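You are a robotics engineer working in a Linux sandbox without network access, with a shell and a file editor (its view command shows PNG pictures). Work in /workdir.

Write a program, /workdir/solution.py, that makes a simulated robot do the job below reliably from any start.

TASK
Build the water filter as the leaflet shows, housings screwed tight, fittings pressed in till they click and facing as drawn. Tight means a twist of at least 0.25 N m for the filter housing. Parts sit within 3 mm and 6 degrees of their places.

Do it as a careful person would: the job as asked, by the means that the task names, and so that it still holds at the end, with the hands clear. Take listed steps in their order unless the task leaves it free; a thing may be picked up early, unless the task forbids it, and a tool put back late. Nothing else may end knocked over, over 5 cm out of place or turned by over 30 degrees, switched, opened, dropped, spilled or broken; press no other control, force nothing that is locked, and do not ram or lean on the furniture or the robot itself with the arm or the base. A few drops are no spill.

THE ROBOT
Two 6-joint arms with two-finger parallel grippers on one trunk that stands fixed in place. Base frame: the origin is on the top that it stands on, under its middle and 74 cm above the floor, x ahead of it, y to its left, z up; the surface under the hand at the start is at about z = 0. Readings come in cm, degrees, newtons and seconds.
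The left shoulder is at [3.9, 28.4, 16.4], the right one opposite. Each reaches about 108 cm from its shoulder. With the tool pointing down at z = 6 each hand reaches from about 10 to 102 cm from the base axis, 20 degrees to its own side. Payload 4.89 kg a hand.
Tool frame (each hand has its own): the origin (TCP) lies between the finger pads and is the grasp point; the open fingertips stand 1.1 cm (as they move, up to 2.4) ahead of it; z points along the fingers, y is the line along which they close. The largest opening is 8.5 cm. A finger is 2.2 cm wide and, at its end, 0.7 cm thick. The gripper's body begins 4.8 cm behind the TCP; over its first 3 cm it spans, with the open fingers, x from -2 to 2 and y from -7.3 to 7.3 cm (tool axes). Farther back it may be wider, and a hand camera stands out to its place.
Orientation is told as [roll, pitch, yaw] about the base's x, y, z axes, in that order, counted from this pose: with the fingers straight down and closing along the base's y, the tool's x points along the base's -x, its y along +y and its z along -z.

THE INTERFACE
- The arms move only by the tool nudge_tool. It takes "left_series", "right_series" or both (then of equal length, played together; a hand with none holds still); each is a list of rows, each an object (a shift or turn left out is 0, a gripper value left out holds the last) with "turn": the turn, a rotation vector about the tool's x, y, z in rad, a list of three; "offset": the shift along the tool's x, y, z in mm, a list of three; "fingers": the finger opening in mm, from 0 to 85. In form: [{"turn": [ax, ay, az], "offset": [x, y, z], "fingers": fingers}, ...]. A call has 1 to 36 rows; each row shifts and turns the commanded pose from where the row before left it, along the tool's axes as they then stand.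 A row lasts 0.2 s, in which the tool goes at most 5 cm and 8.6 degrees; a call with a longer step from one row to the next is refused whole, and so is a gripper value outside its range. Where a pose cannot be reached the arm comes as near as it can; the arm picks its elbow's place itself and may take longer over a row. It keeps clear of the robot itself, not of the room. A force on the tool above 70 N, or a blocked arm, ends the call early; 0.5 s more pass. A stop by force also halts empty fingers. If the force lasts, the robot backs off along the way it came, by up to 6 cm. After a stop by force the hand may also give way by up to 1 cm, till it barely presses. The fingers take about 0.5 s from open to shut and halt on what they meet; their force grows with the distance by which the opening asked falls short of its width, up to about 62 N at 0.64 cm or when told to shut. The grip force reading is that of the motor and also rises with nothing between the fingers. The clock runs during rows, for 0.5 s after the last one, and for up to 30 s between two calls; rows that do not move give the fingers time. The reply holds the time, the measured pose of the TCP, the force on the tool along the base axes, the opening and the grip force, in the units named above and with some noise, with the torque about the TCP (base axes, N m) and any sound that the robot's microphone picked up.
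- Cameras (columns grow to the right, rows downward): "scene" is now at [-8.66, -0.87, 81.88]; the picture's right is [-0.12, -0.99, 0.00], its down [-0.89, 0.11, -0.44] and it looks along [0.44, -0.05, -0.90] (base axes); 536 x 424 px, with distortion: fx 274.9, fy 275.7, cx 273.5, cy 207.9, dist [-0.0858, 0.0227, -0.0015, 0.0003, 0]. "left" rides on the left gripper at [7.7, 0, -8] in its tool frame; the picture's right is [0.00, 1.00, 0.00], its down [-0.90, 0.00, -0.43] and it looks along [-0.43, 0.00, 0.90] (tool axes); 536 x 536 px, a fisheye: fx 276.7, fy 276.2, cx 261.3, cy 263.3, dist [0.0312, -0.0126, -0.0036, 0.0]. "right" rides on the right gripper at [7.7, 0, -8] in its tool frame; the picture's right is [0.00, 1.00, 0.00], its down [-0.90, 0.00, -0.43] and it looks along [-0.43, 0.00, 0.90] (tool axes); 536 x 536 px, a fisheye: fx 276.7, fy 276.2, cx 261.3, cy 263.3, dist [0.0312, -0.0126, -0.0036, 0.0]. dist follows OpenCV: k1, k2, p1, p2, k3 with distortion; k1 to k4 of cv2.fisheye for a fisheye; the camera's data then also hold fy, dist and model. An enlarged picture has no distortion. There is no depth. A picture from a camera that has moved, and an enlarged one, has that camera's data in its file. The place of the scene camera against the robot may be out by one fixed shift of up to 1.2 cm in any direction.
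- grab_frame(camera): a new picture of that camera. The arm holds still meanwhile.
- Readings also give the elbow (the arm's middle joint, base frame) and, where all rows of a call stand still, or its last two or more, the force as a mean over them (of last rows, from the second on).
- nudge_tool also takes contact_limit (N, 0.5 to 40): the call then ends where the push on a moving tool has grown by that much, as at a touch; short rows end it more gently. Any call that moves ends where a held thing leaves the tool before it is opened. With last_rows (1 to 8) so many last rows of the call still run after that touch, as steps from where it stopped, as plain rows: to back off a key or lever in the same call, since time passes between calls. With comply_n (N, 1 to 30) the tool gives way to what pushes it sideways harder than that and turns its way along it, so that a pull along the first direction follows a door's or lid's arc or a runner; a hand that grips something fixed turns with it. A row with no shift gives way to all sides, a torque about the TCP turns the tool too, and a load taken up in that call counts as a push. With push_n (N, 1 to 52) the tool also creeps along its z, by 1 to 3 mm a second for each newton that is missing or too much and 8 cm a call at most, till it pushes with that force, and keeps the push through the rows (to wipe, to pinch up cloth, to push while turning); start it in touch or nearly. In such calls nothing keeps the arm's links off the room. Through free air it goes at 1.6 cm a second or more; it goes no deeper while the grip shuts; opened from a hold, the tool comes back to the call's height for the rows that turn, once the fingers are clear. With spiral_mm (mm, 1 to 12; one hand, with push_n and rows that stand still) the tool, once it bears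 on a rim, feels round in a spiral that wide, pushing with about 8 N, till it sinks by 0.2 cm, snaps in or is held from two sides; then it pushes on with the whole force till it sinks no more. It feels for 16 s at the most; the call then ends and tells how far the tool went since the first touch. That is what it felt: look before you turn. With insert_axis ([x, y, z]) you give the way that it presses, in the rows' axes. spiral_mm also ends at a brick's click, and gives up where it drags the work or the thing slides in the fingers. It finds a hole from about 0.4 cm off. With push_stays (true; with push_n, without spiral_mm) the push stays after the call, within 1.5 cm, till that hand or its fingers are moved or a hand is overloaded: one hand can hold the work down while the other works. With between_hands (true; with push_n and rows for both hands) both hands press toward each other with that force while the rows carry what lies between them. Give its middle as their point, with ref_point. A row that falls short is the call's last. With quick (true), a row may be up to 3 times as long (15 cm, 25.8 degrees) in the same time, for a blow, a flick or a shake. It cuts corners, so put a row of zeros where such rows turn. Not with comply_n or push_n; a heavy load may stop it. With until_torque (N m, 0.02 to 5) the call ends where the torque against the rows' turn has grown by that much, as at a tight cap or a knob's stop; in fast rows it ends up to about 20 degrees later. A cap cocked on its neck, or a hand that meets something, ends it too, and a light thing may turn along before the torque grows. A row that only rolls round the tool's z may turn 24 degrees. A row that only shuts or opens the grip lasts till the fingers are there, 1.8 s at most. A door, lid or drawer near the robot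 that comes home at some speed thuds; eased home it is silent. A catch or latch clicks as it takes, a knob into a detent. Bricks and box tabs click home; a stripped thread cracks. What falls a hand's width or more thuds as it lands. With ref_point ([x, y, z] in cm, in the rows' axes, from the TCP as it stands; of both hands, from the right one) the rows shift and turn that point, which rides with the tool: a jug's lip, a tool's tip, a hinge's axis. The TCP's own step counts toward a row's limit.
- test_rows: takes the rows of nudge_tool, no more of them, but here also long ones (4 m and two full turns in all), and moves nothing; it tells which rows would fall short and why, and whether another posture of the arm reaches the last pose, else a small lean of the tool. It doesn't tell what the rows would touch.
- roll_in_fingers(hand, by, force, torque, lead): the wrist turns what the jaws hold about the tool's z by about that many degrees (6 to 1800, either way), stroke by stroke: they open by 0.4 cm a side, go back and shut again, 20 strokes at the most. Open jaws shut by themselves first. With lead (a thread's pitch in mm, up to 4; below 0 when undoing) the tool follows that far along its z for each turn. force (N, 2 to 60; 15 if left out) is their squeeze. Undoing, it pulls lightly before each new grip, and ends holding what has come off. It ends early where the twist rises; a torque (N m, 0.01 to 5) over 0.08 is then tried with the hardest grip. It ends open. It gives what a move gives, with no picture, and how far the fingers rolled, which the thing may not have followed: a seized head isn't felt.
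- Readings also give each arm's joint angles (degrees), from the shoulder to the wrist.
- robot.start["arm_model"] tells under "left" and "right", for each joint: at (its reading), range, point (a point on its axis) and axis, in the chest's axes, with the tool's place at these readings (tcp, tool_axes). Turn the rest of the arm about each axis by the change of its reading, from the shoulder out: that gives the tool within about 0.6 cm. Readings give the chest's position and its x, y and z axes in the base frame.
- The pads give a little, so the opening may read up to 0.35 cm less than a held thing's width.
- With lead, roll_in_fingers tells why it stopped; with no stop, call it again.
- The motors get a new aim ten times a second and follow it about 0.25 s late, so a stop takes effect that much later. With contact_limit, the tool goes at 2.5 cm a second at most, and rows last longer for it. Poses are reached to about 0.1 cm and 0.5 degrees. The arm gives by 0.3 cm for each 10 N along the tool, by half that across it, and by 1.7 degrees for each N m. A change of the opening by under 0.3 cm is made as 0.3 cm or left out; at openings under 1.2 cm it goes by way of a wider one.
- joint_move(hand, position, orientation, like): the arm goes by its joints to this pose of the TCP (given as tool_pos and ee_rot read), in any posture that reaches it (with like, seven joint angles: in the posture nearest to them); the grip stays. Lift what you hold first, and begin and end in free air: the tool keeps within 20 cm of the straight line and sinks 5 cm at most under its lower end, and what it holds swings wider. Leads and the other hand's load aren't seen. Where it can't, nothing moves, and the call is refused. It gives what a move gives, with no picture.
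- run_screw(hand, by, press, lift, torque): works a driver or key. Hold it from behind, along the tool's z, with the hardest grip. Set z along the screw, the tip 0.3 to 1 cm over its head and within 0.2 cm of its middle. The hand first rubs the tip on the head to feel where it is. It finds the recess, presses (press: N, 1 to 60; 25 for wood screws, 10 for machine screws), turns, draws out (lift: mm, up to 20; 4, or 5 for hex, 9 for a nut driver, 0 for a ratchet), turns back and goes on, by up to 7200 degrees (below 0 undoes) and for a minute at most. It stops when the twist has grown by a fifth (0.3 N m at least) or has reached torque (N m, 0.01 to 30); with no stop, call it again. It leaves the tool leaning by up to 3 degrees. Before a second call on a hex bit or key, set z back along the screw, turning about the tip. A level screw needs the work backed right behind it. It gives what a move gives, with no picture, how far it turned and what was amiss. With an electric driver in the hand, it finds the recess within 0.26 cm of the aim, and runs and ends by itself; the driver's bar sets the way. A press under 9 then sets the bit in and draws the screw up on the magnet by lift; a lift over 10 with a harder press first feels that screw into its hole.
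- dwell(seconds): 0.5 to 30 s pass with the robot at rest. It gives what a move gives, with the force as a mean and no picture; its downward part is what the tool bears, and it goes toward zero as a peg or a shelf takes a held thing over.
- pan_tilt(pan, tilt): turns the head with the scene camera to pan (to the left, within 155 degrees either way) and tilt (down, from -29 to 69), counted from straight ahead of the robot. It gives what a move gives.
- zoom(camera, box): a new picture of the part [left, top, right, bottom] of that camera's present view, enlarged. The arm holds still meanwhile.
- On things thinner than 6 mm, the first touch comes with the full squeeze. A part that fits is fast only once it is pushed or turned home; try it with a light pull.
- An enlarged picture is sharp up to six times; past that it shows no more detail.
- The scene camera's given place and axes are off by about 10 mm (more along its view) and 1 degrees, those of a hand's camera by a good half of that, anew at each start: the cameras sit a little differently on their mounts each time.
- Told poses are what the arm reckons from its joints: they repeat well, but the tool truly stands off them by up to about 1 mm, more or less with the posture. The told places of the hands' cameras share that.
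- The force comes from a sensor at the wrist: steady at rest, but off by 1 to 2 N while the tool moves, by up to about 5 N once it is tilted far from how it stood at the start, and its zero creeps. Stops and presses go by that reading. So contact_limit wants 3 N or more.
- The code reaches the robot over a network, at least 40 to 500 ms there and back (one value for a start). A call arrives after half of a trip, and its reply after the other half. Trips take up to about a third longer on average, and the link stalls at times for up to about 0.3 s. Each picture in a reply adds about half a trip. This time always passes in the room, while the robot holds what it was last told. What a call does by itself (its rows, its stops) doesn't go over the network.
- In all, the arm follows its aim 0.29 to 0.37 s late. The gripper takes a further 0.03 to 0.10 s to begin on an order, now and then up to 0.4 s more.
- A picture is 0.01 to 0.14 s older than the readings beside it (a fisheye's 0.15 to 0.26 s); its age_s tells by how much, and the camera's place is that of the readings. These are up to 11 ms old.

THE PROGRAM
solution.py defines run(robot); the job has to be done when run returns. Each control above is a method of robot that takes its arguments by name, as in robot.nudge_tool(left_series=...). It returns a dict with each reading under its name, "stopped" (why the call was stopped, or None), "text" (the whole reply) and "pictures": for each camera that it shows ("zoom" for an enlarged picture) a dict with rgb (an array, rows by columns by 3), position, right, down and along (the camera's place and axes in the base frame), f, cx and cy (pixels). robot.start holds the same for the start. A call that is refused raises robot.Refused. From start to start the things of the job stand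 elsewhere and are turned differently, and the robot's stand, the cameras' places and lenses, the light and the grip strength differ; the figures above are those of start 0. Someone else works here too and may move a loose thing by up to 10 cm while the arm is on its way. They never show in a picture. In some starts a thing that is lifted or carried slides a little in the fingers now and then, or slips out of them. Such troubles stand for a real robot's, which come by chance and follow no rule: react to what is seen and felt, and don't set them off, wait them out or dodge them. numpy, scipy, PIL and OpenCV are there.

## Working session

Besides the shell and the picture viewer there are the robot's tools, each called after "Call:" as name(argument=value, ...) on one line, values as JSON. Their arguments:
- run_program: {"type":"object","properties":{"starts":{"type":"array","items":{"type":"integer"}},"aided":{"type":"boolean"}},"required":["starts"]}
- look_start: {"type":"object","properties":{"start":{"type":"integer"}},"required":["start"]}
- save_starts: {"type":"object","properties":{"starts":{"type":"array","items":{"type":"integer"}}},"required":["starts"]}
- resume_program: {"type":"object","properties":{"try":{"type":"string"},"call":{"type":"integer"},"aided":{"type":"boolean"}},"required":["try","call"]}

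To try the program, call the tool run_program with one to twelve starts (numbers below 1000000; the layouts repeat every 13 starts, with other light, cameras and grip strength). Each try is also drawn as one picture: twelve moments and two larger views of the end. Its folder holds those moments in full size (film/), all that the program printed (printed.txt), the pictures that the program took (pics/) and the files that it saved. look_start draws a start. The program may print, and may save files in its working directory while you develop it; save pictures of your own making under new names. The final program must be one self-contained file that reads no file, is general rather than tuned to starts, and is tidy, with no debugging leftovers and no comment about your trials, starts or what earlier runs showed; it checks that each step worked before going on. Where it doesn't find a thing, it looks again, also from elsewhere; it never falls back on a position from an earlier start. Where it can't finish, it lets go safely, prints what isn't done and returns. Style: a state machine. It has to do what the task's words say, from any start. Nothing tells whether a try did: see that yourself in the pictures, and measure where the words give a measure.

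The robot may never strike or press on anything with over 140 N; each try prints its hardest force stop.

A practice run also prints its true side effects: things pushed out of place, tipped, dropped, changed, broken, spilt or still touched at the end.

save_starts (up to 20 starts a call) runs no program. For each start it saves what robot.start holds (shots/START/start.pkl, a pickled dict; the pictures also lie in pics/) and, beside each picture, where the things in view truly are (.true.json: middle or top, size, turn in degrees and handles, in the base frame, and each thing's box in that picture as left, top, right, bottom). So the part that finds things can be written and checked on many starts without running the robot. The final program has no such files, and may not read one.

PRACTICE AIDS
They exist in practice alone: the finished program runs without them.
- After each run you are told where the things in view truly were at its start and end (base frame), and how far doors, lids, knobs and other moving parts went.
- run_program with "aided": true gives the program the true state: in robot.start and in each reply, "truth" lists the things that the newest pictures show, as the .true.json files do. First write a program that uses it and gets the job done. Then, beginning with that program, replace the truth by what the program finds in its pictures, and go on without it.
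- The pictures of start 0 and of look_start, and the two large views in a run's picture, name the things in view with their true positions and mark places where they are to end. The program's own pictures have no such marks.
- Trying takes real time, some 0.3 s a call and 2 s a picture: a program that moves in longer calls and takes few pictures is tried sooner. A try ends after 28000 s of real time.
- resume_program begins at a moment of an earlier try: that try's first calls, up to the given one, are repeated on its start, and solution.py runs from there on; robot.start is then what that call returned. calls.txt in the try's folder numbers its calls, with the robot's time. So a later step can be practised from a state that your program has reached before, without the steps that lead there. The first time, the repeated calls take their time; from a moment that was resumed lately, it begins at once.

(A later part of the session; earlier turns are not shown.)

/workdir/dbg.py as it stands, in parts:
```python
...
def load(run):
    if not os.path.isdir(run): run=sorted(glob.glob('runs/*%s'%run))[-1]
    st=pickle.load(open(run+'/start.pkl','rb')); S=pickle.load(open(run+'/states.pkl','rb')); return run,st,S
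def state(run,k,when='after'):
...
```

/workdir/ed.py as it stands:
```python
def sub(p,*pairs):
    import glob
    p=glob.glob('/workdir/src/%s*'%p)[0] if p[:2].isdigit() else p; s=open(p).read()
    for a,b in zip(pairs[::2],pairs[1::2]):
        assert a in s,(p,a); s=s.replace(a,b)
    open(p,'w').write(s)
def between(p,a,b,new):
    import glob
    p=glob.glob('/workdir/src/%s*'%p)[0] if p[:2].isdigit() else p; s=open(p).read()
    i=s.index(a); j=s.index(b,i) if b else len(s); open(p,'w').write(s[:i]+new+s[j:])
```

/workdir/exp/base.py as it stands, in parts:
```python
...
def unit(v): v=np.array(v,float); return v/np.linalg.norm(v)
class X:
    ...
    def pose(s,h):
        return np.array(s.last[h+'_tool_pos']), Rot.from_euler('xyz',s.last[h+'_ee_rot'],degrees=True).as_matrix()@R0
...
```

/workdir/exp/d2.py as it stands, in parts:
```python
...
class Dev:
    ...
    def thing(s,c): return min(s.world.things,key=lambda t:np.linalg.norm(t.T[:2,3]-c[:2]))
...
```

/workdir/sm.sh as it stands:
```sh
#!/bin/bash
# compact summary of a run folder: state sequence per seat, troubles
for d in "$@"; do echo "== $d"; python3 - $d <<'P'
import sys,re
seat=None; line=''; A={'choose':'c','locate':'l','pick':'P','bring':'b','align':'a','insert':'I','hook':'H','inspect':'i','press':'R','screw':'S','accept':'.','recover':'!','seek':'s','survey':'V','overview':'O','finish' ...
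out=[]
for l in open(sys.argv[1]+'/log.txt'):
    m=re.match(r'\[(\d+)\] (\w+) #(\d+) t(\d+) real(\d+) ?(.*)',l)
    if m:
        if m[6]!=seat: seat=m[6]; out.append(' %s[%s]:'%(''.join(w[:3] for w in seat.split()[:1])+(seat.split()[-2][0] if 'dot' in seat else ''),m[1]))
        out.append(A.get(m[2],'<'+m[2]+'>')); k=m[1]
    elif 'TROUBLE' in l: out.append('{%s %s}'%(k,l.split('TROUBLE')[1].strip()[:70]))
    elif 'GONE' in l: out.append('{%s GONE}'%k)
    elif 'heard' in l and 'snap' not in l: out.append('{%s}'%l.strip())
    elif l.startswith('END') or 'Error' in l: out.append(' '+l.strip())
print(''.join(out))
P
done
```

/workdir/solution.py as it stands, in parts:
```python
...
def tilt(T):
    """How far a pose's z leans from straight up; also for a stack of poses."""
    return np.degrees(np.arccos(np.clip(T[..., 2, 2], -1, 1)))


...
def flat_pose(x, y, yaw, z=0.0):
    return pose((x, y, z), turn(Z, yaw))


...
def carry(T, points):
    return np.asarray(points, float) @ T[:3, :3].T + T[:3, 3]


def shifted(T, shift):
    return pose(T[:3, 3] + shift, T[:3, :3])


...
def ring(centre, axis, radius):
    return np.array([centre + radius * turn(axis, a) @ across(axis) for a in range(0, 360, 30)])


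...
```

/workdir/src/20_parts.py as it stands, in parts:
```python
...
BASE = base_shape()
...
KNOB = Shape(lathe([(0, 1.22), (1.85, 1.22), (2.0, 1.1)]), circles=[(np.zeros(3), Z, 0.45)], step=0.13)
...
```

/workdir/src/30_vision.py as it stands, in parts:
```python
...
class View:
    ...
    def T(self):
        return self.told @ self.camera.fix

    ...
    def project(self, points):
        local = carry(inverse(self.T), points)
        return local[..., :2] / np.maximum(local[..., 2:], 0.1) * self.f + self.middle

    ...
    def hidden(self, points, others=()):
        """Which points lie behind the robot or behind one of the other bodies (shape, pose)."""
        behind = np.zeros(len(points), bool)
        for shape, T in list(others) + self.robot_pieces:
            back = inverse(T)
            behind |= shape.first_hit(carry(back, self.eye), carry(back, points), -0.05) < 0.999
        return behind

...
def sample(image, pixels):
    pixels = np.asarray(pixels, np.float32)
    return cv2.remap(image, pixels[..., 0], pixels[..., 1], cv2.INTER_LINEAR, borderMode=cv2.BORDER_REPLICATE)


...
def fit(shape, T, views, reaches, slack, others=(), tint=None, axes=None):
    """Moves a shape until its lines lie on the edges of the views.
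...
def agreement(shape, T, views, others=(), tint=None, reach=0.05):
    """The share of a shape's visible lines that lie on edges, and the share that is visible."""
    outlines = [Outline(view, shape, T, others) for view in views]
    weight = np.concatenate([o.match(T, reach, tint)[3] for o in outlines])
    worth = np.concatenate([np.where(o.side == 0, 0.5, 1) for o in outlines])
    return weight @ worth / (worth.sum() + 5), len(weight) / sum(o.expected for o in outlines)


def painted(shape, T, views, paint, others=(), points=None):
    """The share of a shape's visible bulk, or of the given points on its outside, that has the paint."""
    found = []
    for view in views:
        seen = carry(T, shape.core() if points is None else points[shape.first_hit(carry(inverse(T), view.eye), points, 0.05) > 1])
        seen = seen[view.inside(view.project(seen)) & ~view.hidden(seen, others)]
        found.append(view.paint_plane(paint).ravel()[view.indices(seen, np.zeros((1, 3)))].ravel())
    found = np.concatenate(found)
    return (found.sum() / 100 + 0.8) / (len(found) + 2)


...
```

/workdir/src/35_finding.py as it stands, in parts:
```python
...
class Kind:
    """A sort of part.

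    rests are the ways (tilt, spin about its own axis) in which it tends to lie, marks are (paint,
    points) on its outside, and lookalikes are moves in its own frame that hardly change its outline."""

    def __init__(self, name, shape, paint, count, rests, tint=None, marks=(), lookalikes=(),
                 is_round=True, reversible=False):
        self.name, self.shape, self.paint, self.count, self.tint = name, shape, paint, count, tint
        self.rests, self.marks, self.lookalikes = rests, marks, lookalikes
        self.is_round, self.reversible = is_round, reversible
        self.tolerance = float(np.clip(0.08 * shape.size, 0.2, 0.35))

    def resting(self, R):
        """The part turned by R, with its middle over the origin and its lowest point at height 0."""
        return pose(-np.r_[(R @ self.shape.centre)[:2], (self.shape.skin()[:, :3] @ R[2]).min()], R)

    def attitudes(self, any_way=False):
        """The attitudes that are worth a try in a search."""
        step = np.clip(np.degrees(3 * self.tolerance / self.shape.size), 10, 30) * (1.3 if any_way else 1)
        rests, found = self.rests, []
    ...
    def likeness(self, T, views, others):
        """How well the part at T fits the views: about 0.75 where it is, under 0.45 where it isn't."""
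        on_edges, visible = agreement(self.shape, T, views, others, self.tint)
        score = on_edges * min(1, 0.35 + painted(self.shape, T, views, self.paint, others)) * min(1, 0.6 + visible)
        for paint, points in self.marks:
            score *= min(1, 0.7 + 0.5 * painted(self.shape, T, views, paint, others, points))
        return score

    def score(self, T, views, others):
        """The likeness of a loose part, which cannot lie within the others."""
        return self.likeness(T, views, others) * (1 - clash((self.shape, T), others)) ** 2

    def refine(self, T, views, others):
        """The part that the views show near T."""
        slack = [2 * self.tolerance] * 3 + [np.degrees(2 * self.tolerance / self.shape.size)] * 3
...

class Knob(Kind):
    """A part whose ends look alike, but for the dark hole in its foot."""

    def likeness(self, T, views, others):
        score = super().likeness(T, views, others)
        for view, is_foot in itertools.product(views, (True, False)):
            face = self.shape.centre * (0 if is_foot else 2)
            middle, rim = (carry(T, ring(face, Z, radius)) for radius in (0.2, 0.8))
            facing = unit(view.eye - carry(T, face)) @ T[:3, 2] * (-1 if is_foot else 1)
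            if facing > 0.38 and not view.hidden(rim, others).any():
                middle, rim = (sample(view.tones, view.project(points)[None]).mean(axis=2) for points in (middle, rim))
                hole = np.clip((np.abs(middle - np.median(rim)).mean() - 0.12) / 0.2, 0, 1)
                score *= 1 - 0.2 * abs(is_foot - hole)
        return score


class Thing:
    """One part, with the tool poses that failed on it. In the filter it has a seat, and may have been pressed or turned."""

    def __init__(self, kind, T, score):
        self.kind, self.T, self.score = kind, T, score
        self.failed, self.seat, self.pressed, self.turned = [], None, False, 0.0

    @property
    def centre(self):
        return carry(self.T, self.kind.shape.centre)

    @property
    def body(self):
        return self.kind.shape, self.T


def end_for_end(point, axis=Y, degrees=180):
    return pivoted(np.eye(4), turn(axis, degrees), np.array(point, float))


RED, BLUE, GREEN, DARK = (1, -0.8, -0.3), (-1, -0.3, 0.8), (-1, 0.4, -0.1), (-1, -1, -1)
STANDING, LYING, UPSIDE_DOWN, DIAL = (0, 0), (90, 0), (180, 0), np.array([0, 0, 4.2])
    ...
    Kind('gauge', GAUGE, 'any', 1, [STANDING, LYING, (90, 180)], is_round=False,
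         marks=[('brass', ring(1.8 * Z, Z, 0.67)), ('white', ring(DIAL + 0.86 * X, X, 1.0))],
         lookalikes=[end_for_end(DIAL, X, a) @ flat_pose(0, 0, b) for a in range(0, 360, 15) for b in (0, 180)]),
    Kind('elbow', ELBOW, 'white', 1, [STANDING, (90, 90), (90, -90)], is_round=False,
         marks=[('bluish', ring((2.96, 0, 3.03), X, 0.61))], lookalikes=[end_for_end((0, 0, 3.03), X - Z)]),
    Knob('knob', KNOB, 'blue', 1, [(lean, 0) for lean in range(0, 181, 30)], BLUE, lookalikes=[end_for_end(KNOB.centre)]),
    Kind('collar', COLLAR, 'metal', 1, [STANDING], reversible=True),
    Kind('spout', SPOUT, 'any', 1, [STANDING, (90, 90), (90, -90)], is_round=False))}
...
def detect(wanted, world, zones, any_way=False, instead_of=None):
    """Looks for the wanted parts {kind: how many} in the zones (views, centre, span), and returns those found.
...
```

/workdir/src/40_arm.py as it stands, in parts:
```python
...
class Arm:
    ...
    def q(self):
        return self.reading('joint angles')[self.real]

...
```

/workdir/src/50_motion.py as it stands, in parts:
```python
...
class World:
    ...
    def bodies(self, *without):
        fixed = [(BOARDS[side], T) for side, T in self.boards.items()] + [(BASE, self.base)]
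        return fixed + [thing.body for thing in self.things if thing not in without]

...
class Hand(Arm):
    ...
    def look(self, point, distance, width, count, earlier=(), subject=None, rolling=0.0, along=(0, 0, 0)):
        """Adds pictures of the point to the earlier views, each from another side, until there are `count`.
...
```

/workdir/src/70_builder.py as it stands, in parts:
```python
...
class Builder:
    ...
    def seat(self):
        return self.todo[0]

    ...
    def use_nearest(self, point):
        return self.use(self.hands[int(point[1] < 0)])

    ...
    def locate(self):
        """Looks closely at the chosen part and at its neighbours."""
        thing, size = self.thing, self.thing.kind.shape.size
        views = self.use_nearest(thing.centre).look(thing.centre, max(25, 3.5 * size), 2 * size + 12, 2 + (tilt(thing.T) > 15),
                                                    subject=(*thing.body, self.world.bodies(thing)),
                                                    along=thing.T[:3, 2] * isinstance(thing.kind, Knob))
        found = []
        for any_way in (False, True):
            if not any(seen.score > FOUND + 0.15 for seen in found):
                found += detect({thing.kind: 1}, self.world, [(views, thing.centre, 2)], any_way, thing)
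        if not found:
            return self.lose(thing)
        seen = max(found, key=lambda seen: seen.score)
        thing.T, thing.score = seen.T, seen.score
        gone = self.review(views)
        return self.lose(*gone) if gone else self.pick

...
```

View /workdir/v/a.png

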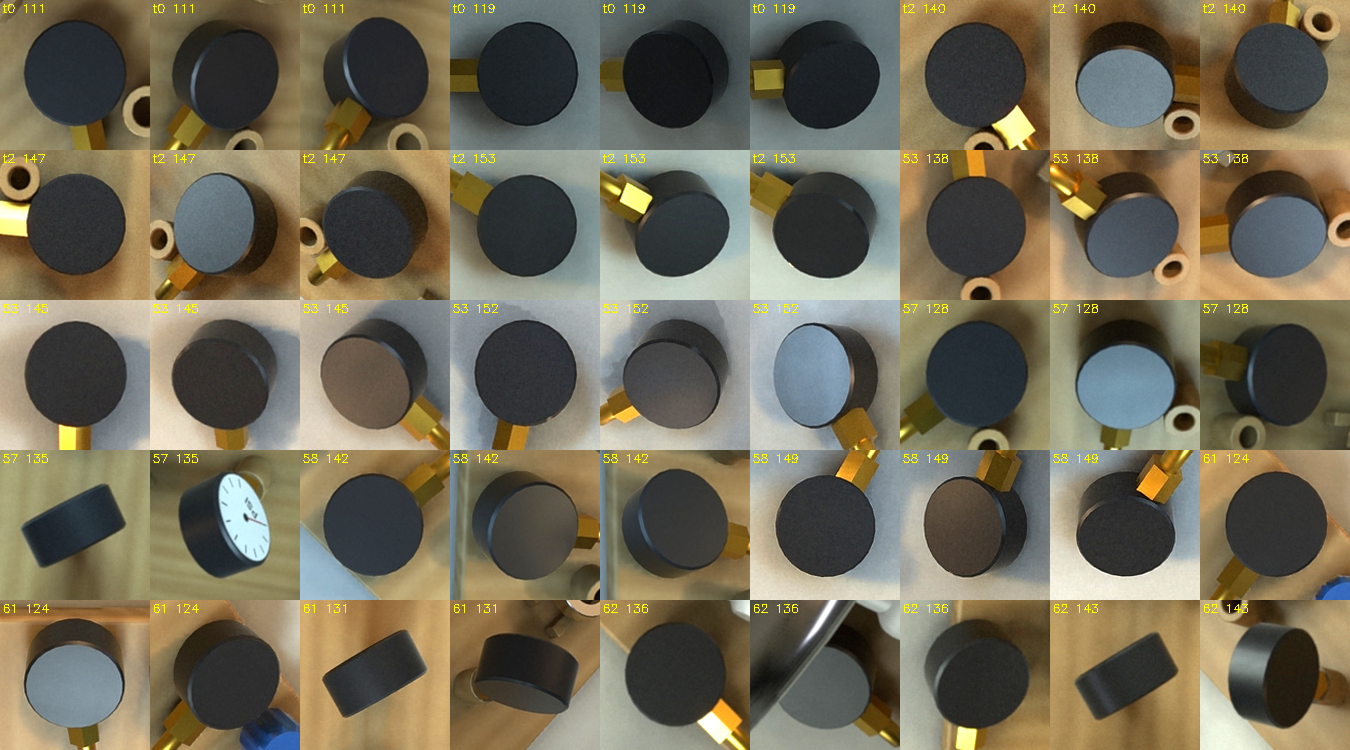

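```bash
cd /workdir && cat > e2.py <<'E'
from ed import *
sub('35','''    rests are the ways (tilt, spin about its own axis) in which it tends to lie, marks are (paint,
    points) on its outside, and lookalikes are moves in its own frame that hardly change its outline."""

    def __init__(self, name, shape, paint, count, rests, tint=None, marks=(), lookalikes=(),
                 is_round=True, reversible=False):
        self.name, self.shape, self.paint, self.count, self.tint = name, shape, paint, count, tint
        self.rests, self.marks, self.lookalikes = rests, marks, lookalikes
        self.is_round, self.reversible = is_round, reversible
''','''    rests are the ways (tilt, spin about its own axis) in which it tends to lie, marks are (paint,
    points) on its outside, and lookalikes are moves in its own frame that hardly change its outline.
    faces are (middle, normal, radius) of two ends that only a spot of that radius on one tells apart."""

    def __init__(self, name, shape, paint, count, rests, tint=None, marks=(), lookalikes=(), faces=(),
                 is_round=True, reversible=False):
        self.name, self.shape, self.paint, self.count, self.tint = name, shape, paint, count, tint
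        self.rests, self.marks, self.lookalikes, self.faces = rests, marks, lookalikes, faces
        self.is_round, self.reversible = is_round, reversible
''','''            score *= min(1, 0.7 + 0.5 * painted(self.shape, T, views, paint, others, points))
        return score
''','''            score *= min(1, 0.7 + 0.5 * painted(self.shape, T, views, paint, others, points))
        for view, (middle, normal, radius) in itertools.product(views, self.faces):
            inner, outer = (carry(T, ring(middle, normal, r)) for r in (max(radius / 2, 0.1), 0.8))
            if unit(view.eye - carry(T, middle)) @ T[:3, :3] @ normal > 0.38 and not view.hidden(outer, others).any():
                inner, outer = (sample(view.tones, view.project(points)[None]).mean(axis=2) for points in (inner, outer))
                spotted = np.clip((np.abs(inner - np.median(outer)).mean() - 0.12) / 0.2, 0, 1)
                score *= 1 - 0.2 * abs((radius > 0) - spotted)
        return score
''','''         marks=[('brass', ring(1.8 * Z, Z, 0.67)), ('white', ring(DIAL + 0.86 * X, X, 1.0))],
''','''         marks=[('brass', ring(1.8 * Z, Z, 0.67))], faces=[(DIAL + 0.85 * X, X, 0.16), (DIAL - 0.85 * X, -X, 0)],
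''','''    Knob('knob', KNOB, 'blue', 1, [(lean, 0) for lean in range(0, 181, 30)], BLUE, lookalikes=[end_for_end(KNOB.centre)]),
''','''    Kind('knob', KNOB, 'blue', 1, [(lean, 0) for lean in range(0, 181, 30)], BLUE,
         faces=[(0 * Z, -Z, 0.42), (2 * Z, Z, 0)], lookalikes=[end_for_end(KNOB.centre)]),
''')
between('35','class Knob(Kind):','class Thing:','')
sub('70','''        thing, size = self.thing, self.thing.kind.shape.size
        views = self.use_nearest(thing.centre).look(thing.centre, max(25, 3.5 * size), 2 * size + 12, 2 + (tilt(thing.T) > 15),
                                                    subject=(*thing.body, self.world.bodies(thing)),
                                                    along=thing.T[:3, 2] * isinstance(thing.kind, Knob))
''','''        thing, size, faces = self.thing, self.thing.kind.shape.size, self.thing.kind.faces
        views = self.use_nearest(thing.centre).look(
            thing.centre, max(25, 3.5 * size), 2 * size + 12, 3 if faces or tilt(thing.T) > 15 else 2,
            subject=(*thing.body, self.world.bodies(thing)), along=thing.T[:3, :3] @ faces[0][1] if faces else 0 * Z)
''')
E
python3 e2.py; cat > t41.py <<'E'
from dbg import *
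for run,k in pickle.load(open('cache/gauge_locates.pkl','rb')):
    b,V=state(run,k); t=b.thing; o=b.world.bodies(t)+b.world.room
    f=detect({t.kind:1},b.world,[(V,t.centre,2)],False,t)
    print(run[-8:],k,'old %.2f flipped %.2f'%(t.kind.score(t.T,V,o),t.kind.score(t.T@flat_pose(0,0,180),V,o)),'old face',t.T[:3,0],'new',[(round(x.score,2),x.T[:3,0]) for x in f])
E
python3 t41.py; cat t30.py; grep -n -B3 -A22 -m1 "spout" runs/030_start57/log.txt | head -5; ./sm.sh runs/030_start57 runs/030_start60
```

```text
8_start0 111 old 0.86 flipped 0.44 old face [-0.009  0.002 -1.   ] new [(np.float64(0.86), array([-0.006,  0.002, -1.   ]))]
8_start0 119 old 0.86 flipped 0.44 old face [ 0.021 -0.011 -1.   ] new [(np.float64(0.86), array([ 0.021, -0.01 , -1.   ]))]
8_start2 140 old 0.43 flipped 0.84 old face [-0.04   0.004  0.999] new [(np.float64(0.84), array([ 0.035, -0.004, -0.999]))]
8_start2 147 old 0.84 flipped 0.43 old face [ 0.023 -0.046 -0.999] new [(np.float64(0.84), array([ 0.024, -0.047, -0.999]))]
8_start2 153 old 0.84 flipped 0.43 old face [-0.022 -0.017 -1.   ] new [(np.float64(0.84), array([-0.022, -0.017, -1.   ]))]
_start53 138 old 0.44 flipped 0.87 old face [-0.014  0.002  1.   ] new [(np.float64(0.86), array([-0.002, -0.046, -0.999]))]
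_start53 145 old 0.87 flipped 0.44 old face [-0.004 -0.006 -1.   ] new [(np.float64(0.87), array([-0.004, -0.006, -1.   ]))]
_start53 152 old 0.44 flipped 0.85 old face [0.033 0.003 0.999] new [(np.float64(0.85), array([-0.036, -0.002, -0.999]))]
_start57 128 old 0.84 flipped 0.43 old face [-0.002 -0.005 -1.   ] new [(np.float64(0.84), array([-0.002, -0.004, -1.   ]))]
_start57 135 old 0.56 flipped 0.52 old face [-0.457  0.889  0.   ] new [(np.float64(0.68), array([-0.456,  0.89 ,  0.   ]))]
_start58 142 old 0.85 flipped 0.43 old face [ 0.008 -0.016 -1.   ] new [(np.float64(0.85), array([ 0.007, -0.016, -1.   ]))]
_start58 149 old 0.88 flipped 0.45 old face [-0.021 -0.007 -1.   ] new [(np.float64(0.88), array([-0.02 , -0.006, -1.   ]))]
_start61 124 old 0.45 flipped 0.87 old face [-0.004 -0.013  1.   ] new [(np.float64(0.88), array([ 0.004,  0.013, -1.   ]))]
_start61 131 old 0.66 flipped 0.66 old face [-0.486  0.874  0.   ] new [(np.float64(0.67), array([-0.488,  0.873,  0.014]))]
_start62 136 old 0.41 flipped 0.81 old face [-0.003 -0.01   1.   ] new [(np.float64(0.81), array([ 0.002,  0.009, -1.   ]))]
_start62 143 old 0.79 flipped 0.63 old face [-0.498  0.867  0.   ] new [(np.float64(0.81), array([-0.499,  0.867,  0.   ]))]
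from dbg import *
run=sys.argv[1]; k=int(sys.argv[2]); kk=int(sys.argv[3])
b0,V0=state(run,k-1); b,V=state(run,k); b2,_=state(run,kk); good=b2.world.base
print('before',b0.world.base[:2,3], 'good',good[:2,3]); 
prev=state(run,k-1,'before')[0].world.base
yaw=lambda T:np.degrees(np.arctan2(T[1,0],T[0,0]))
print('prev',prev[:2,3],yaw(prev),'bring',yaw(b0.world.base),'good',yaw(good))
ims=[]
for v,bb in ((V0[-1],b0),(V[0],b)):
    others=[t.body for t in bb.world.things]
    for name,T in (('used',b0.world.base),('good',good)):
        F=fit(BASE,T,[v],[0.15,0.08,0.05,0.03],(0.3,0.3,0.15,0.3,0.3,1),others)
        print(name,(F@b.seat.T)[:3,3].round(2),'agree',np.round(agreement(BASE,F,[v],others),2), np.round(agreement(BASE,F,[v],others,reach=.08),2))
        ims.append(draw(v,[(BASE,F,(0,255,0))],1.0))
sheet(ims,2,'v/a.png')
19-          gasket 0.82 [29.03 34.37  1.8 ] t0.0 y-0 | true [29.1, 34.4, 2.1] t0 y-85.0 err [-0.07 -0.03 -0.05]
20-          gasket 0.79 [30.33 18.89  1.8 ] t0.0 y-0 | true [30.4, 18.9, 2.1] t0 y-85.0 err [-0.07 -0.01 -0.05]
21-          housing 0.77 [ 50.08 -40.06   3.66] t89.4 y66 | true [48.4, -35.4, 3.7] t90 y42.0 err [0.14 0.09 0.01]
22:          spout 0.75 [ 37.9  -28.47   0.68] t0.0 y-94 
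23-          elbow 0.76 [ 30.16 -26.73   1.95] t89.8 y-85 | true [32.2, -27.7, 1.9] t90 y96.0 err [ 0.14  0.11 -0.08]
== runs/030_start57
 gasw[0]:OVsclPbaHriRi. gasb[14]:clPbaHriRi. gasg[25]:clPbaHriRi. whiw[36]:clPbaIri. blab[45]:clPbaIri. greg[54]:clPbaIri. pluw[63]:clPbaIuri. plub[73]:clPbaIuri. plug[83]:clPbaIuriPuri. houw[97]:clPbaIriS. houb[107]:clPbaIriS. houg[117]:clPbaIriS. gau[127]:clPbaIrclPbaIuri. elb[144]:clPbaIrclPbaIrclPbaIuri. kno[168]:clPbaIuri. col[178]:clPbaIri. spo[187]:clPbaIuriP{196 the part is no longer where it was}!ilP{200 there is no way to take the part}!clssclPb{heard thud #922}{209 the move ended early: stopped in row 5 (right hand): the held thing le}!ssclP{215 there is no way to take the part}!clssclPbaIrclPbaIuriP{237 the part is no longer where it was}!ilsscF END todo 1 troubles 5 t2151 real2752
== runs/030_start60
 gasw[0]:OVsclPbaHriRiRiRiRiRiRiRiRiRiRiRiRiRiRiRiF END todo 17 troubles 0 t432 real703
```

```bash
cd /workdir && cat > e2.py <<'E'
from ed import *
sub('35','''faces are (middle, normal, radius) of two ends that only a spot of that radius on one tells apart."""''','''faces are (middle, normal, has a spot) of two ends that only a spot in the middle of one tells apart."""''',
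'''        for view, (middle, normal, radius) in itertools.product(views, self.faces):
            inner, outer = (carry(T, ring(middle, normal, r)) for r in (max(radius / 2, 0.1), 0.8))
            if unit(view.eye - carry(T, middle)) @ T[:3, :3] @ normal > 0.38 and not view.hidden(outer, others).any():
                inner, outer = (sample(view.tones, view.project(points)[None]).mean(axis=2) for points in (inner, outer))
                spotted = np.clip((np.abs(inner - np.median(outer)).mean() - 0.12) / 0.2, 0, 1)
                score *= 1 - 0.2 * abs((radius > 0) - spotted)
''','''        for view, (middle, normal, has_spot) in itertools.product(views, self.faces):
            rings = carry(T, [ring(middle, normal, radius) for radius in (0.1, 0.25, 0.8)])
            if unit(view.eye - carry(T, middle)) @ T[:3, :3] @ normal > 0.3 and not view.hidden(rings[2], others).any():
                tones = sample(view.tones, view.project(rings)).mean(axis=2)
                contrast = np.percentile(np.abs(tones[:2] - np.median(tones[2])), 80)
                score *= 1 - 0.2 * abs(has_spot - np.clip((contrast - 0.14) / 0.2, 0, 1))
''','(DIAL + 0.85 * X, X, 0.16), (DIAL - 0.85 * X, -X, 0)','(DIAL + 0.85 * X, X, True), (DIAL - 0.85 * X, -X, False)','(0 * Z, -Z, 0.42), (2 * Z, Z, 0)','(0 * Z, -Z, True), (2 * Z, Z, False)')
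E
python3 e2.py; cat > t41.py <<'E'
from dbg import *
for run in sorted(glob.glob('runs/0[23]*_start*')):
    if not os.path.exists(run+'/states.pkl'): continue
    try: S=pickle.load(open(run+'/states.pkl','rb'))
    except Exception as e: continue
    for k,s in enumerate(S):
        if s['name']=='locate' and s['after']['thing'] is not None and s['after']['things'][s['after']['thing']][0] in('gauge','knob') and s['pics']:
            b,V=state(run,k); t=b.thing; o=b.world.bodies(t)+b.world.room
            f=detect({t.kind:1},b.world,[(V,t.centre,2)],False,t); T=f[0].T; txt=''
            for view,(middle,normal,has) in itertools.product(V,t.kind.faces):
                rings = carry(T, [ring(middle, normal, radius) for radius in (0.1, 0.25, 0.8)]); fc=unit(view.eye - carry(T, middle)) @ T[:3, :3] @ normal
                if fc>.3:
                    tones = sample(view.tones, view.project(rings)).mean(axis=2); txt+=' %s(f%.2f c%.2f)'%('SPOT' if has else 'plain',fc,np.percentile(np.abs(tones[:2] - np.median(tones[2])), 80))
            print(run[-8:],k,t.kind.name,'%.2f'%f[0].score,(T[:3,:3]@t.kind.faces[0][1]).round(1),txt)
E
python3 t41.py
```

```text
8_start0 111 gauge 0.86 [-0.  0. -1.]  plain(f1.00 c0.02) plain(f0.82 c0.01) plain(f0.79 c0.02)
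8_start0 119 gauge 0.86 [ 0. -0. -1.]  plain(f1.00 c0.02) plain(f0.86 c0.02) plain(f0.81 c0.02)
8_start0 155 knob 0.71 [ 0.  -0.1 -1. ]  plain(f1.00 c0.01) plain(f0.76 c0.01)
8_start2 140 gauge 0.84 [ 0. -0. -1.]  plain(f1.00 c0.03) plain(f0.81 c0.02) plain(f0.83 c0.03)
8_start2 147 gauge 0.84 [ 0. -0. -1.]  plain(f1.00 c0.03) plain(f0.80 c0.02) plain(f0.81 c0.04)
8_start2 153 gauge 0.84 [-0. -0. -1.]  plain(f1.00 c0.03) plain(f0.78 c0.02) plain(f0.81 c0.01)
8_start2 167 knob 0.67 [-0.   1.   0.1]  plain(f0.42 c0.05)
_start53 138 gauge 0.86 [-0. -0. -1.]  plain(f1.00 c0.03) plain(f0.76 c0.02) plain(f0.78 c0.02)
_start53 145 gauge 0.87 [-0. -0. -1.]  plain(f1.00 c0.02) plain(f0.84 c0.02) plain(f0.82 c0.02)
_start53 152 gauge 0.85 [-0. -0. -1.]  plain(f1.00 c0.02) plain(f0.85 c0.03) plain(f0.79 c0.04)
_start53 186 knob 0.65 [-0.2  0.1 -1. ]  plain(f0.98 c0.02) plain(f0.68 c0.01)
_start57 128 gauge 0.84 [-0. -0. -1.]  plain(f1.00 c0.02) plain(f0.84 c0.03) plain(f0.79 c0.02)
_start57 135 gauge 0.74 [-0.5  0.9  0. ]  SPOT(f0.46 c0.61)
_start57 169 knob 0.72 [-0.  0. -1.]  plain(f1.00 c0.01) plain(f0.82 c0.02)
_start58 142 gauge 0.85 [ 0. -0. -1.]  plain(f1.00 c0.01) plain(f0.85 c0.02) plain(f0.85 c0.01)
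_start58 149 gauge 0.88 [-0. -0. -1.]  plain(f1.00 c0.02) plain(f0.82 c0.03) plain(f0.78 c0.03)
_start58 190 knob 0.69 [ 0.  0. -1.]  plain(f1.00 c0.01) plain(f0.84 c0.02) plain(f0.83 c0.26)
_start61 124 gauge 0.88 [ 0.  0. -1.]  plain(f1.00 c0.01) plain(f0.84 c0.03) plain(f0.82 c0.01)
_start61 131 gauge 0.67 [-0.5  0.9  0. ] 
_start62 136 gauge 0.81 [ 0.  0. -1.]  plain(f1.00 c0.01) plain(f0.83 c0.01) plain(f0.83 c0.02)
_start62 143 gauge 0.81 [-0.5  0.9  0. ]  plain(f0.54 c0.02)
_start62 177 knob 0.71 [-0.  0. -1.]  plain(f1.00 c0.02) plain(f0.82 c0.02)
```

```bash
cd /workdir && sed -n '/^\[6\]/,/^\[12\]/p' runs/030_start60/log.txt | cut -c1-200; python3 t30.py 030_start60 7 10
```

```text
[6] bring #69 t144 real466 gasket at the white dot
      first_move gasket n2 1.21 left w0.72 gcost0.00 lean5 open0.7 -> gasket at the white dot lean3 
      measure_grip 0.80 d[-0.04  0.04  0.04] r[ 0.1 -1.2  0.1] w0.68 at [23.18  2.41  6.5 ] t1.5 y4 | true [23.1, 2.3, 6.8] t3 y-83.0 err [ 0.09  0.11 -0.05] 
      follow_base True 0.73 [31.29  5.4   0.  ] t0.0 y21 | true [31.3, 5.3] y19.0 
[7] align #74 t152 real476 gasket at the white dot
      measure_grip 0.81 d[-0.04  0.05  0.03] r[ 0.1 -1.   0.1] w0.68 at [23.39  2.39  5.5 ] t0.1 y6 | true [23.3, 2.3, 5.8] t1 y-81.0 err [ 0.09  0.09 -0.05] 
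      fit in align moved [0.01 0.12 0.04] [-0.   0.   0.1] agree 0.56 vis 0.30 
[8] hook #80 t160 real483 gasket at the white dot
[9] release #83 t166 real488 gasket at the white dot
      release at [23.34  2.47  4.84] t4.9 y6 height 1.64 
[10] inspect #85 t169 real490 gasket at the white dot
      follow_base True 0.86 [31.36  5.5   0.  ] t0.0 y20 | true [31.3, 5.3] y19.0 
      seen 0.83 [23.35  2.61  4.4 ] t14.3 y19 off [-0.01 -0.02  1.2 ] | true [23.3, 2.4, 4.7] t20 y-81.0 err [ 0.04  0.15 -0.06]
[11] press #89 t172 real497 gasket at the white dot
      fit in press moved [-0.03  0.03  0.01] [-0.  -0.1  0. ] agree 0.83 vis 0.79 
      press pressed False 
[12] inspect #97 t186 real506 gasket at the white dot
before [31.295  5.405] good [31.362  5.496]
prev [31.208  5.276] 19.307695100124167 bring 20.960249249916853 good 19.694025073893577
used [23.34  2.37  3.22] agree [0.72 0.3 ] [0.72 0.3 ]
good [23.33  2.68  3.2 ] agree [0.74 0.31] [0.74 0.31]
used [23.38  2.47  3.25] agree [0.56 0.3 ] [0.67 0.3 ]
good [23.37  2.66  3.2 ] agree [0.8 0.3] [0.84 0.3 ]
```

View /workdir/v/a.png

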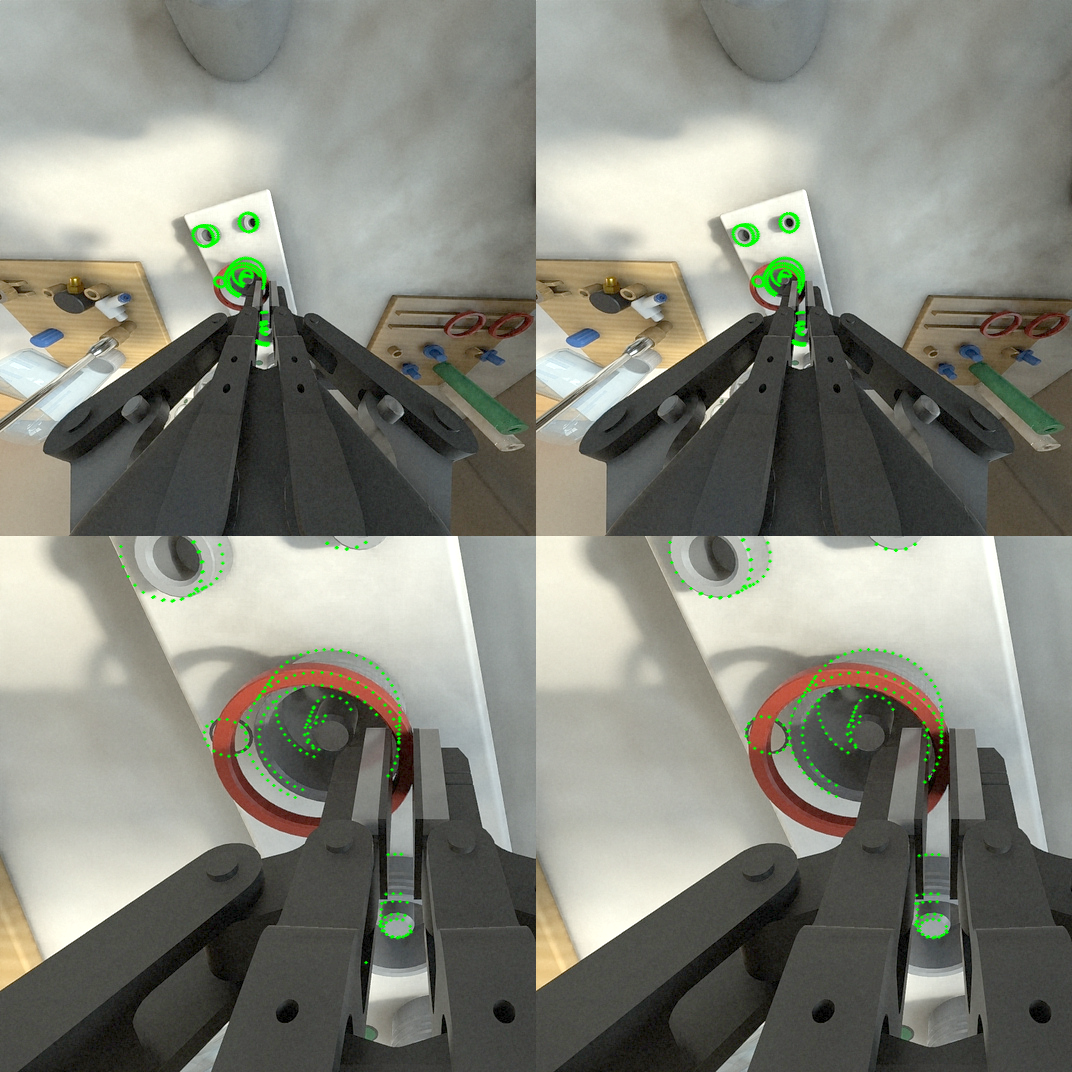

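```bash
cd /workdir && sed -n 262,292p src/30_vision.py; cat > e2.py <<'E'
from ed import *
sub('30','''def painted(shape''','''def refit(shape, T, views, slack, others=()):
    """Fits a shape that is known to within a few mm, from several places if need be. Returns its agreement and its pose."""
    found = []
    for shift in [0 * Z, *ring(0 * Z, Z, 0.2)[::2], *ring(0 * Z, Z, 0.45)]:
        seen = fit(shape, shifted(T, shift), views, [0.15, 0.08, 0.05, 0.03], slack, others)
        found.append((agreement(shape, seen, views, others)[0] - 0.1 * np.linalg.norm((seen - T)[:3, 3]), seen))
        if found[-1][0] > 0.78:
            break
    return max(found, key=lambda pair: pair[0])


def painted(shape''')
E
python3 e2.py; cat > t42.py <<'E'
from dbg import *
import time
rows=[]
for run in sorted(glob.glob('runs/0[23]*_start*')):
    if not os.path.exists(run+'/states.pkl') or run<'runs/028': continue
    S=pickle.load(open(run+'/states.pkl','rb'))
    for k,s in enumerate(S):
        if s['name']=='align' and s['pics']:
            b,V=state(run,k,'before'); seat=b.seat; v=V[0]; w=b.world
            mouth=(w.base@seat.T)[:3,3]+Z*seat.mouth
            if np.linalg.norm((v.tool[:3,3]-mouth)[:2])>9 or seat.fit=='push': continue
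            b.thing.T=s['after']['things'][s['after']['thing']][1]
            others=[t.body for t in w.things]; slack=(0.3,0.3,0.15,0.3,0.3,1)
            t0=time.time(); A=fit(BASE,w.base,[v],[0.15,0.08,0.05,0.03],slack,others); t1=time.time(); sc,B=refit(BASE,w.base,[v],slack,others); t2=time.time()
            nxt=[q for q in S[k:] if q['name']=='inspect' and q['pics']]
            good=nxt[0]['after']['base'] if nxt else w.base
            p=lambda T:(T@seat.T)[:3,3]
            a=agreement(BASE,A,[v],others); d=np.linalg.norm(p(A)-p(B))
            rows.append((seat.name.split()[0],a[0],a[1],sc,d,t2-t1))
            if d>0.06 or a[0]<.6: print(run[-8:],k,seat.name[:12],'single %.2f vis %.2f multi %.2f'%(a[0],a[1],sc),'prior',(p(w.base)-p(good))[:2].round(2),'single',(p(A)-p(good)).round(2),'multi',(p(B)-p(good)).round(2),'%.1fs'%(t2-t1))
for n in sorted(set(r[0] for r in rows)):
    r=np.array([x[1:] for x in rows if x[0]==n]); print(n,len(r),r.mean(0).round(2),r.min(0).round(2))
E
time python3 t42.py
```

```text
                some = some[shape.opaque.first_hit(eye, points[some], 0.025) > 1]
                points, along = carry(A, points[some]), along[some] @ A[:3, :3].T
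                run = view.project(middle + points + 0.1 * along) - view.project(middle + points)
                way = np.round(np.arctan2(run[:, 0], -run[:, 1]) * 8 / np.pi).astype(np.int32) % 8
                edges[k, chosen] += planes.ravel()[view.indices(places[chosen], points) + way * planes[0].size].mean(axis=1)
                if paint != 'any':
                    paints[k, chosen] += view.paint_plane(paint).ravel()[
                        view.indices(places[chosen], carry(A, shape.core()))].mean(axis=1)
    scores, found, tried = edges * (30 * len(views) + paints), [], np.zeros(len(places), int)
    probes = np.array([carry(A, shape.centre + np.vstack([np.diag(shape.extent), -np.diag(shape.extent)])) for A in attitudes])
    while len(found) < count and scores.max() > 0:
        k, best = np.unravel_index(scores.argmax(), scores.shape)
        found.append(shifted(attitudes[k], places[best]))
        apart = places - places[best]
        near = np.flatnonzero(np.abs(apart).max(axis=1) <= 4 * tolerance)
        scores[:, near] *= np.abs(probes[:, None] + apart[near, None] - probes[k]).max(axis=(2, 3)) > 4 * tolerance
        tried += np.linalg.norm(apart, axis=1) < 8 * tolerance
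        scores[:, tried >= TRIES_PER_PLACE] = 0
    return found


def grid(low, high, step, height=0.0):
    x, y = np.meshgrid(*(np.arange(a, b + 1e-6, step) for a, b in zip(low, high)))
    return np.c_[x.ravel(), y.ravel(), np.full(x.size, height)]


def spot(shape, T, views, span, yaws, tolerance, paint='any', count=3):
    """Finds a flat-lying shape within `span` of T. Returns its agreement and its pose."""
    attitudes = [pose(R=turn(Z, yaw) @ T[:3, :3]) for yaw in yaws]
    places = grid(T[:2, 3] - span, T[:2, 3] + span, 1.2 * tolerance, T[2, 3])
    slack = (2 * tolerance, 2 * tolerance, 0.01, 0.01, 0.01, 3)
8_start0 96 housing at t single 0.57 vis 0.05 multi 0.57 prior [ 0.1  -0.07] single [ 0.08 -0.13 -0.  ] multi [ 0.02 -0.15 -0.01] 0.3s
8_start0 105 housing at t single 0.53 vis 0.02 multi 0.53 prior [0.07 0.04] single [ 0.07  0.02 -0.  ] multi [ 0.1   0.03 -0.  ] 0.3s
8_start2 116 housing at t single 0.00 vis 0.00 multi -0.00 prior [ 0.13 -0.15] single [ 0.13 -0.15 -0.  ] multi [ 0.13 -0.15 -0.  ] 0.3s
8_start4 45 black cartri single 0.77 vis 0.34 multi 0.77 prior [-0.05  0.03] single [-0.04  0.02  0.02] multi [-0.   -0.01 -0.03] 0.4s
_start53 97 housing at t single 0.34 vis 0.04 multi 0.61 prior [-0.15  0.37] single [-0.1   0.38 -0.01] multi [ 0.02  0.09 -0.01] 0.4s
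_start53 114 housing at t single 0.73 vis 0.19 multi 0.75 prior [-0.  0.] single [ 0.01 -0.01 -0.01] multi [0.03 0.09 0.02] 0.4s
_start53 199 collar single 0.00 vis 0.00 multi 0.41 prior [0.   0.03] single [0.   0.03 0.  ] multi [ 0.24 -0.37 -0.  ] 0.3s
_start57 138 gauge single 0.53 vis 0.11 multi 0.53 prior [0.16 0.23] single [0.17 0.24 0.  ] multi [0.17 0.24 0.  ] 0.3s
_start57 191 spout single 0.44 vis 0.11 multi 0.65 prior [-0.44 -0.1 ] single [-0.49 -0.06  0.  ] multi [-0.4   0.41 -0.  ] 0.3s
_start57 232 spout single 0.44 vis 0.12 multi 0.54 prior [ 0.16 -0.02] single [ 0.28 -0.05 -0.01] multi [-0.36  0.24  0.02] 0.3s
_start58 193 knob single 0.58 vis 0.14 multi 0.57 prior [-0.   -0.01] single [ 0.04 -0.01 -0.01] multi [ 0.07 -0.04 -0.05] 0.4s
_start58 203 collar single 0.46 vis 0.05 multi 0.46 prior [-0.05  0.08] single [-0.08  0.11 -0.01] multi [-0.37  0.51  0.01] 0.3s
_start60 7 gasket at th single 0.56 vis 0.30 multi 0.77 prior [-0.   -0.27] single [ 0.02 -0.16  0.05] multi [ 0.01  0.02 -0.01] 0.4s
_start61 107 housing at t single 0.68 vis 0.04 multi 0.70 prior [0.06 0.13] single [0.11 0.13 0.  ] multi [ 0.07  0.07 -0.03] 0.3s
_start61 117 housing at t single 0.33 vis 0.01 multi 0.53 prior [-0.05  0.32] single [-0.11  0.36  0.  ] multi [-0.1  -0.27  0.  ] 0.3s
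_start61 134 gauge single 0.19 vis 0.09 multi 0.30 prior [-0.01 -0.52] single [-0.02 -0.5   0.  ] multi [ 0.24 -0.53  0.  ] 0.3s
_start61 181 elbow single 0.39 vis 0.13 multi 0.46 prior [0.43 0.35] single [0.43 0.37 0.  ] multi [ 0.1  -0.03  0.01] 0.3s
_start61 193 elbow single 0.23 vis 0.02 multi 0.52 prior [0.28 0.27] single [ 0.34  0.26 -0.  ] multi [ 0.11 -0.09 -0.  ] 0.2s
_start61 205 elbow single 0.28 vis 0.02 multi 0.28 prior [-0.05 -0.  ] single [-0.01  0.01 -0.  ] multi [-0.01  0.01 -0.  ] 0.2s
_start61 217 elbow single 0.28 vis 0.02 multi 0.28 prior [0.02 0.09] single [ 0.07  0.08 -0.  ] multi [ 0.07  0.08 -0.  ] 0.2s
_start61 229 elbow single 0.28 vis 0.02 multi 0.28 prior [0. 0.] single [ 0.03 -0.04 -0.  ] multi [ 0.03 -0.04 -0.  ] 0.2s
_start62 119 housing at t single 0.47 vis 0.02 multi 0.47 prior [ 0.04 -0.03] single [ 0.05 -0.03 -0.  ] multi [ 0.05 -0.03 -0.  ] 0.3s
_start62 129 housing at t single 0.00 vis 0.00 multi 0.51 prior [-0.01 -0.04] single [-0.01 -0.04  0.  ] multi [ 0.26 -0.4   0.  ] 0.3s
_start62 170 elbow single 0.46 vis 0.12 multi 0.63 prior [-0.17  0.06] single [-0.06  0.05  0.02] multi [ 0.   -0.13 -0.  ] 0.3s
_start62 180 knob single 0.00 vis 0.00 multi -0.00 prior [-0.11 -0.06] single [-0.11 -0.06 -0.  ] multi [-0.11 -0.06 -0.  ] 0.2s
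_start62 190 collar single 0.52 vis 0.07 multi 0.54 prior [-0.05  0.03] single [-0.02  0.06  0.01] multi [ 0.03  0.07 -0.03] 0.3s
black 10 [0.81 0.4  0.81 0.01 0.06] [0.77 0.25 0.77 0.   0.02]
collar 4 [0.4  0.05 0.51 0.26 0.27] [0.   0.   0.41 0.01 0.25]
elbow 12 [0.51 0.12 0.55 0.11 0.28] [0.23 0.02 0.28 0.   0.24]
gasket 31 [0.8  0.46 0.8  0.01 0.09] [0.56 0.22 0.75 0.   0.02]
gauge 7 [0.64 0.24 0.65 0.05 0.21] [0.19 0.09 0.3  0.   0.02]
green 10 [0.8  0.46 0.8  0.01 0.12] [0.74 0.23 0.74 0.   0.02]
housing 23 [0.62 0.15 0.67 0.08 0.25] [ 0.    0.   -0.    0.    0.02]
knob 11 [0.67 0.17 0.67 0.02 0.3 ] [ 0.    0.   -0.    0.    0.02]
spout 5 [0.59 0.1  0.66 0.24 0.29] [0.44 0.05 0.54 0.   0.28]
white 10 [0.8  0.53 0.79 0.   0.12] [0.75 0.36 0.75 0.   0.02]
real	0m32.069s
user	0m32.070s
sys	0m0.180s
```

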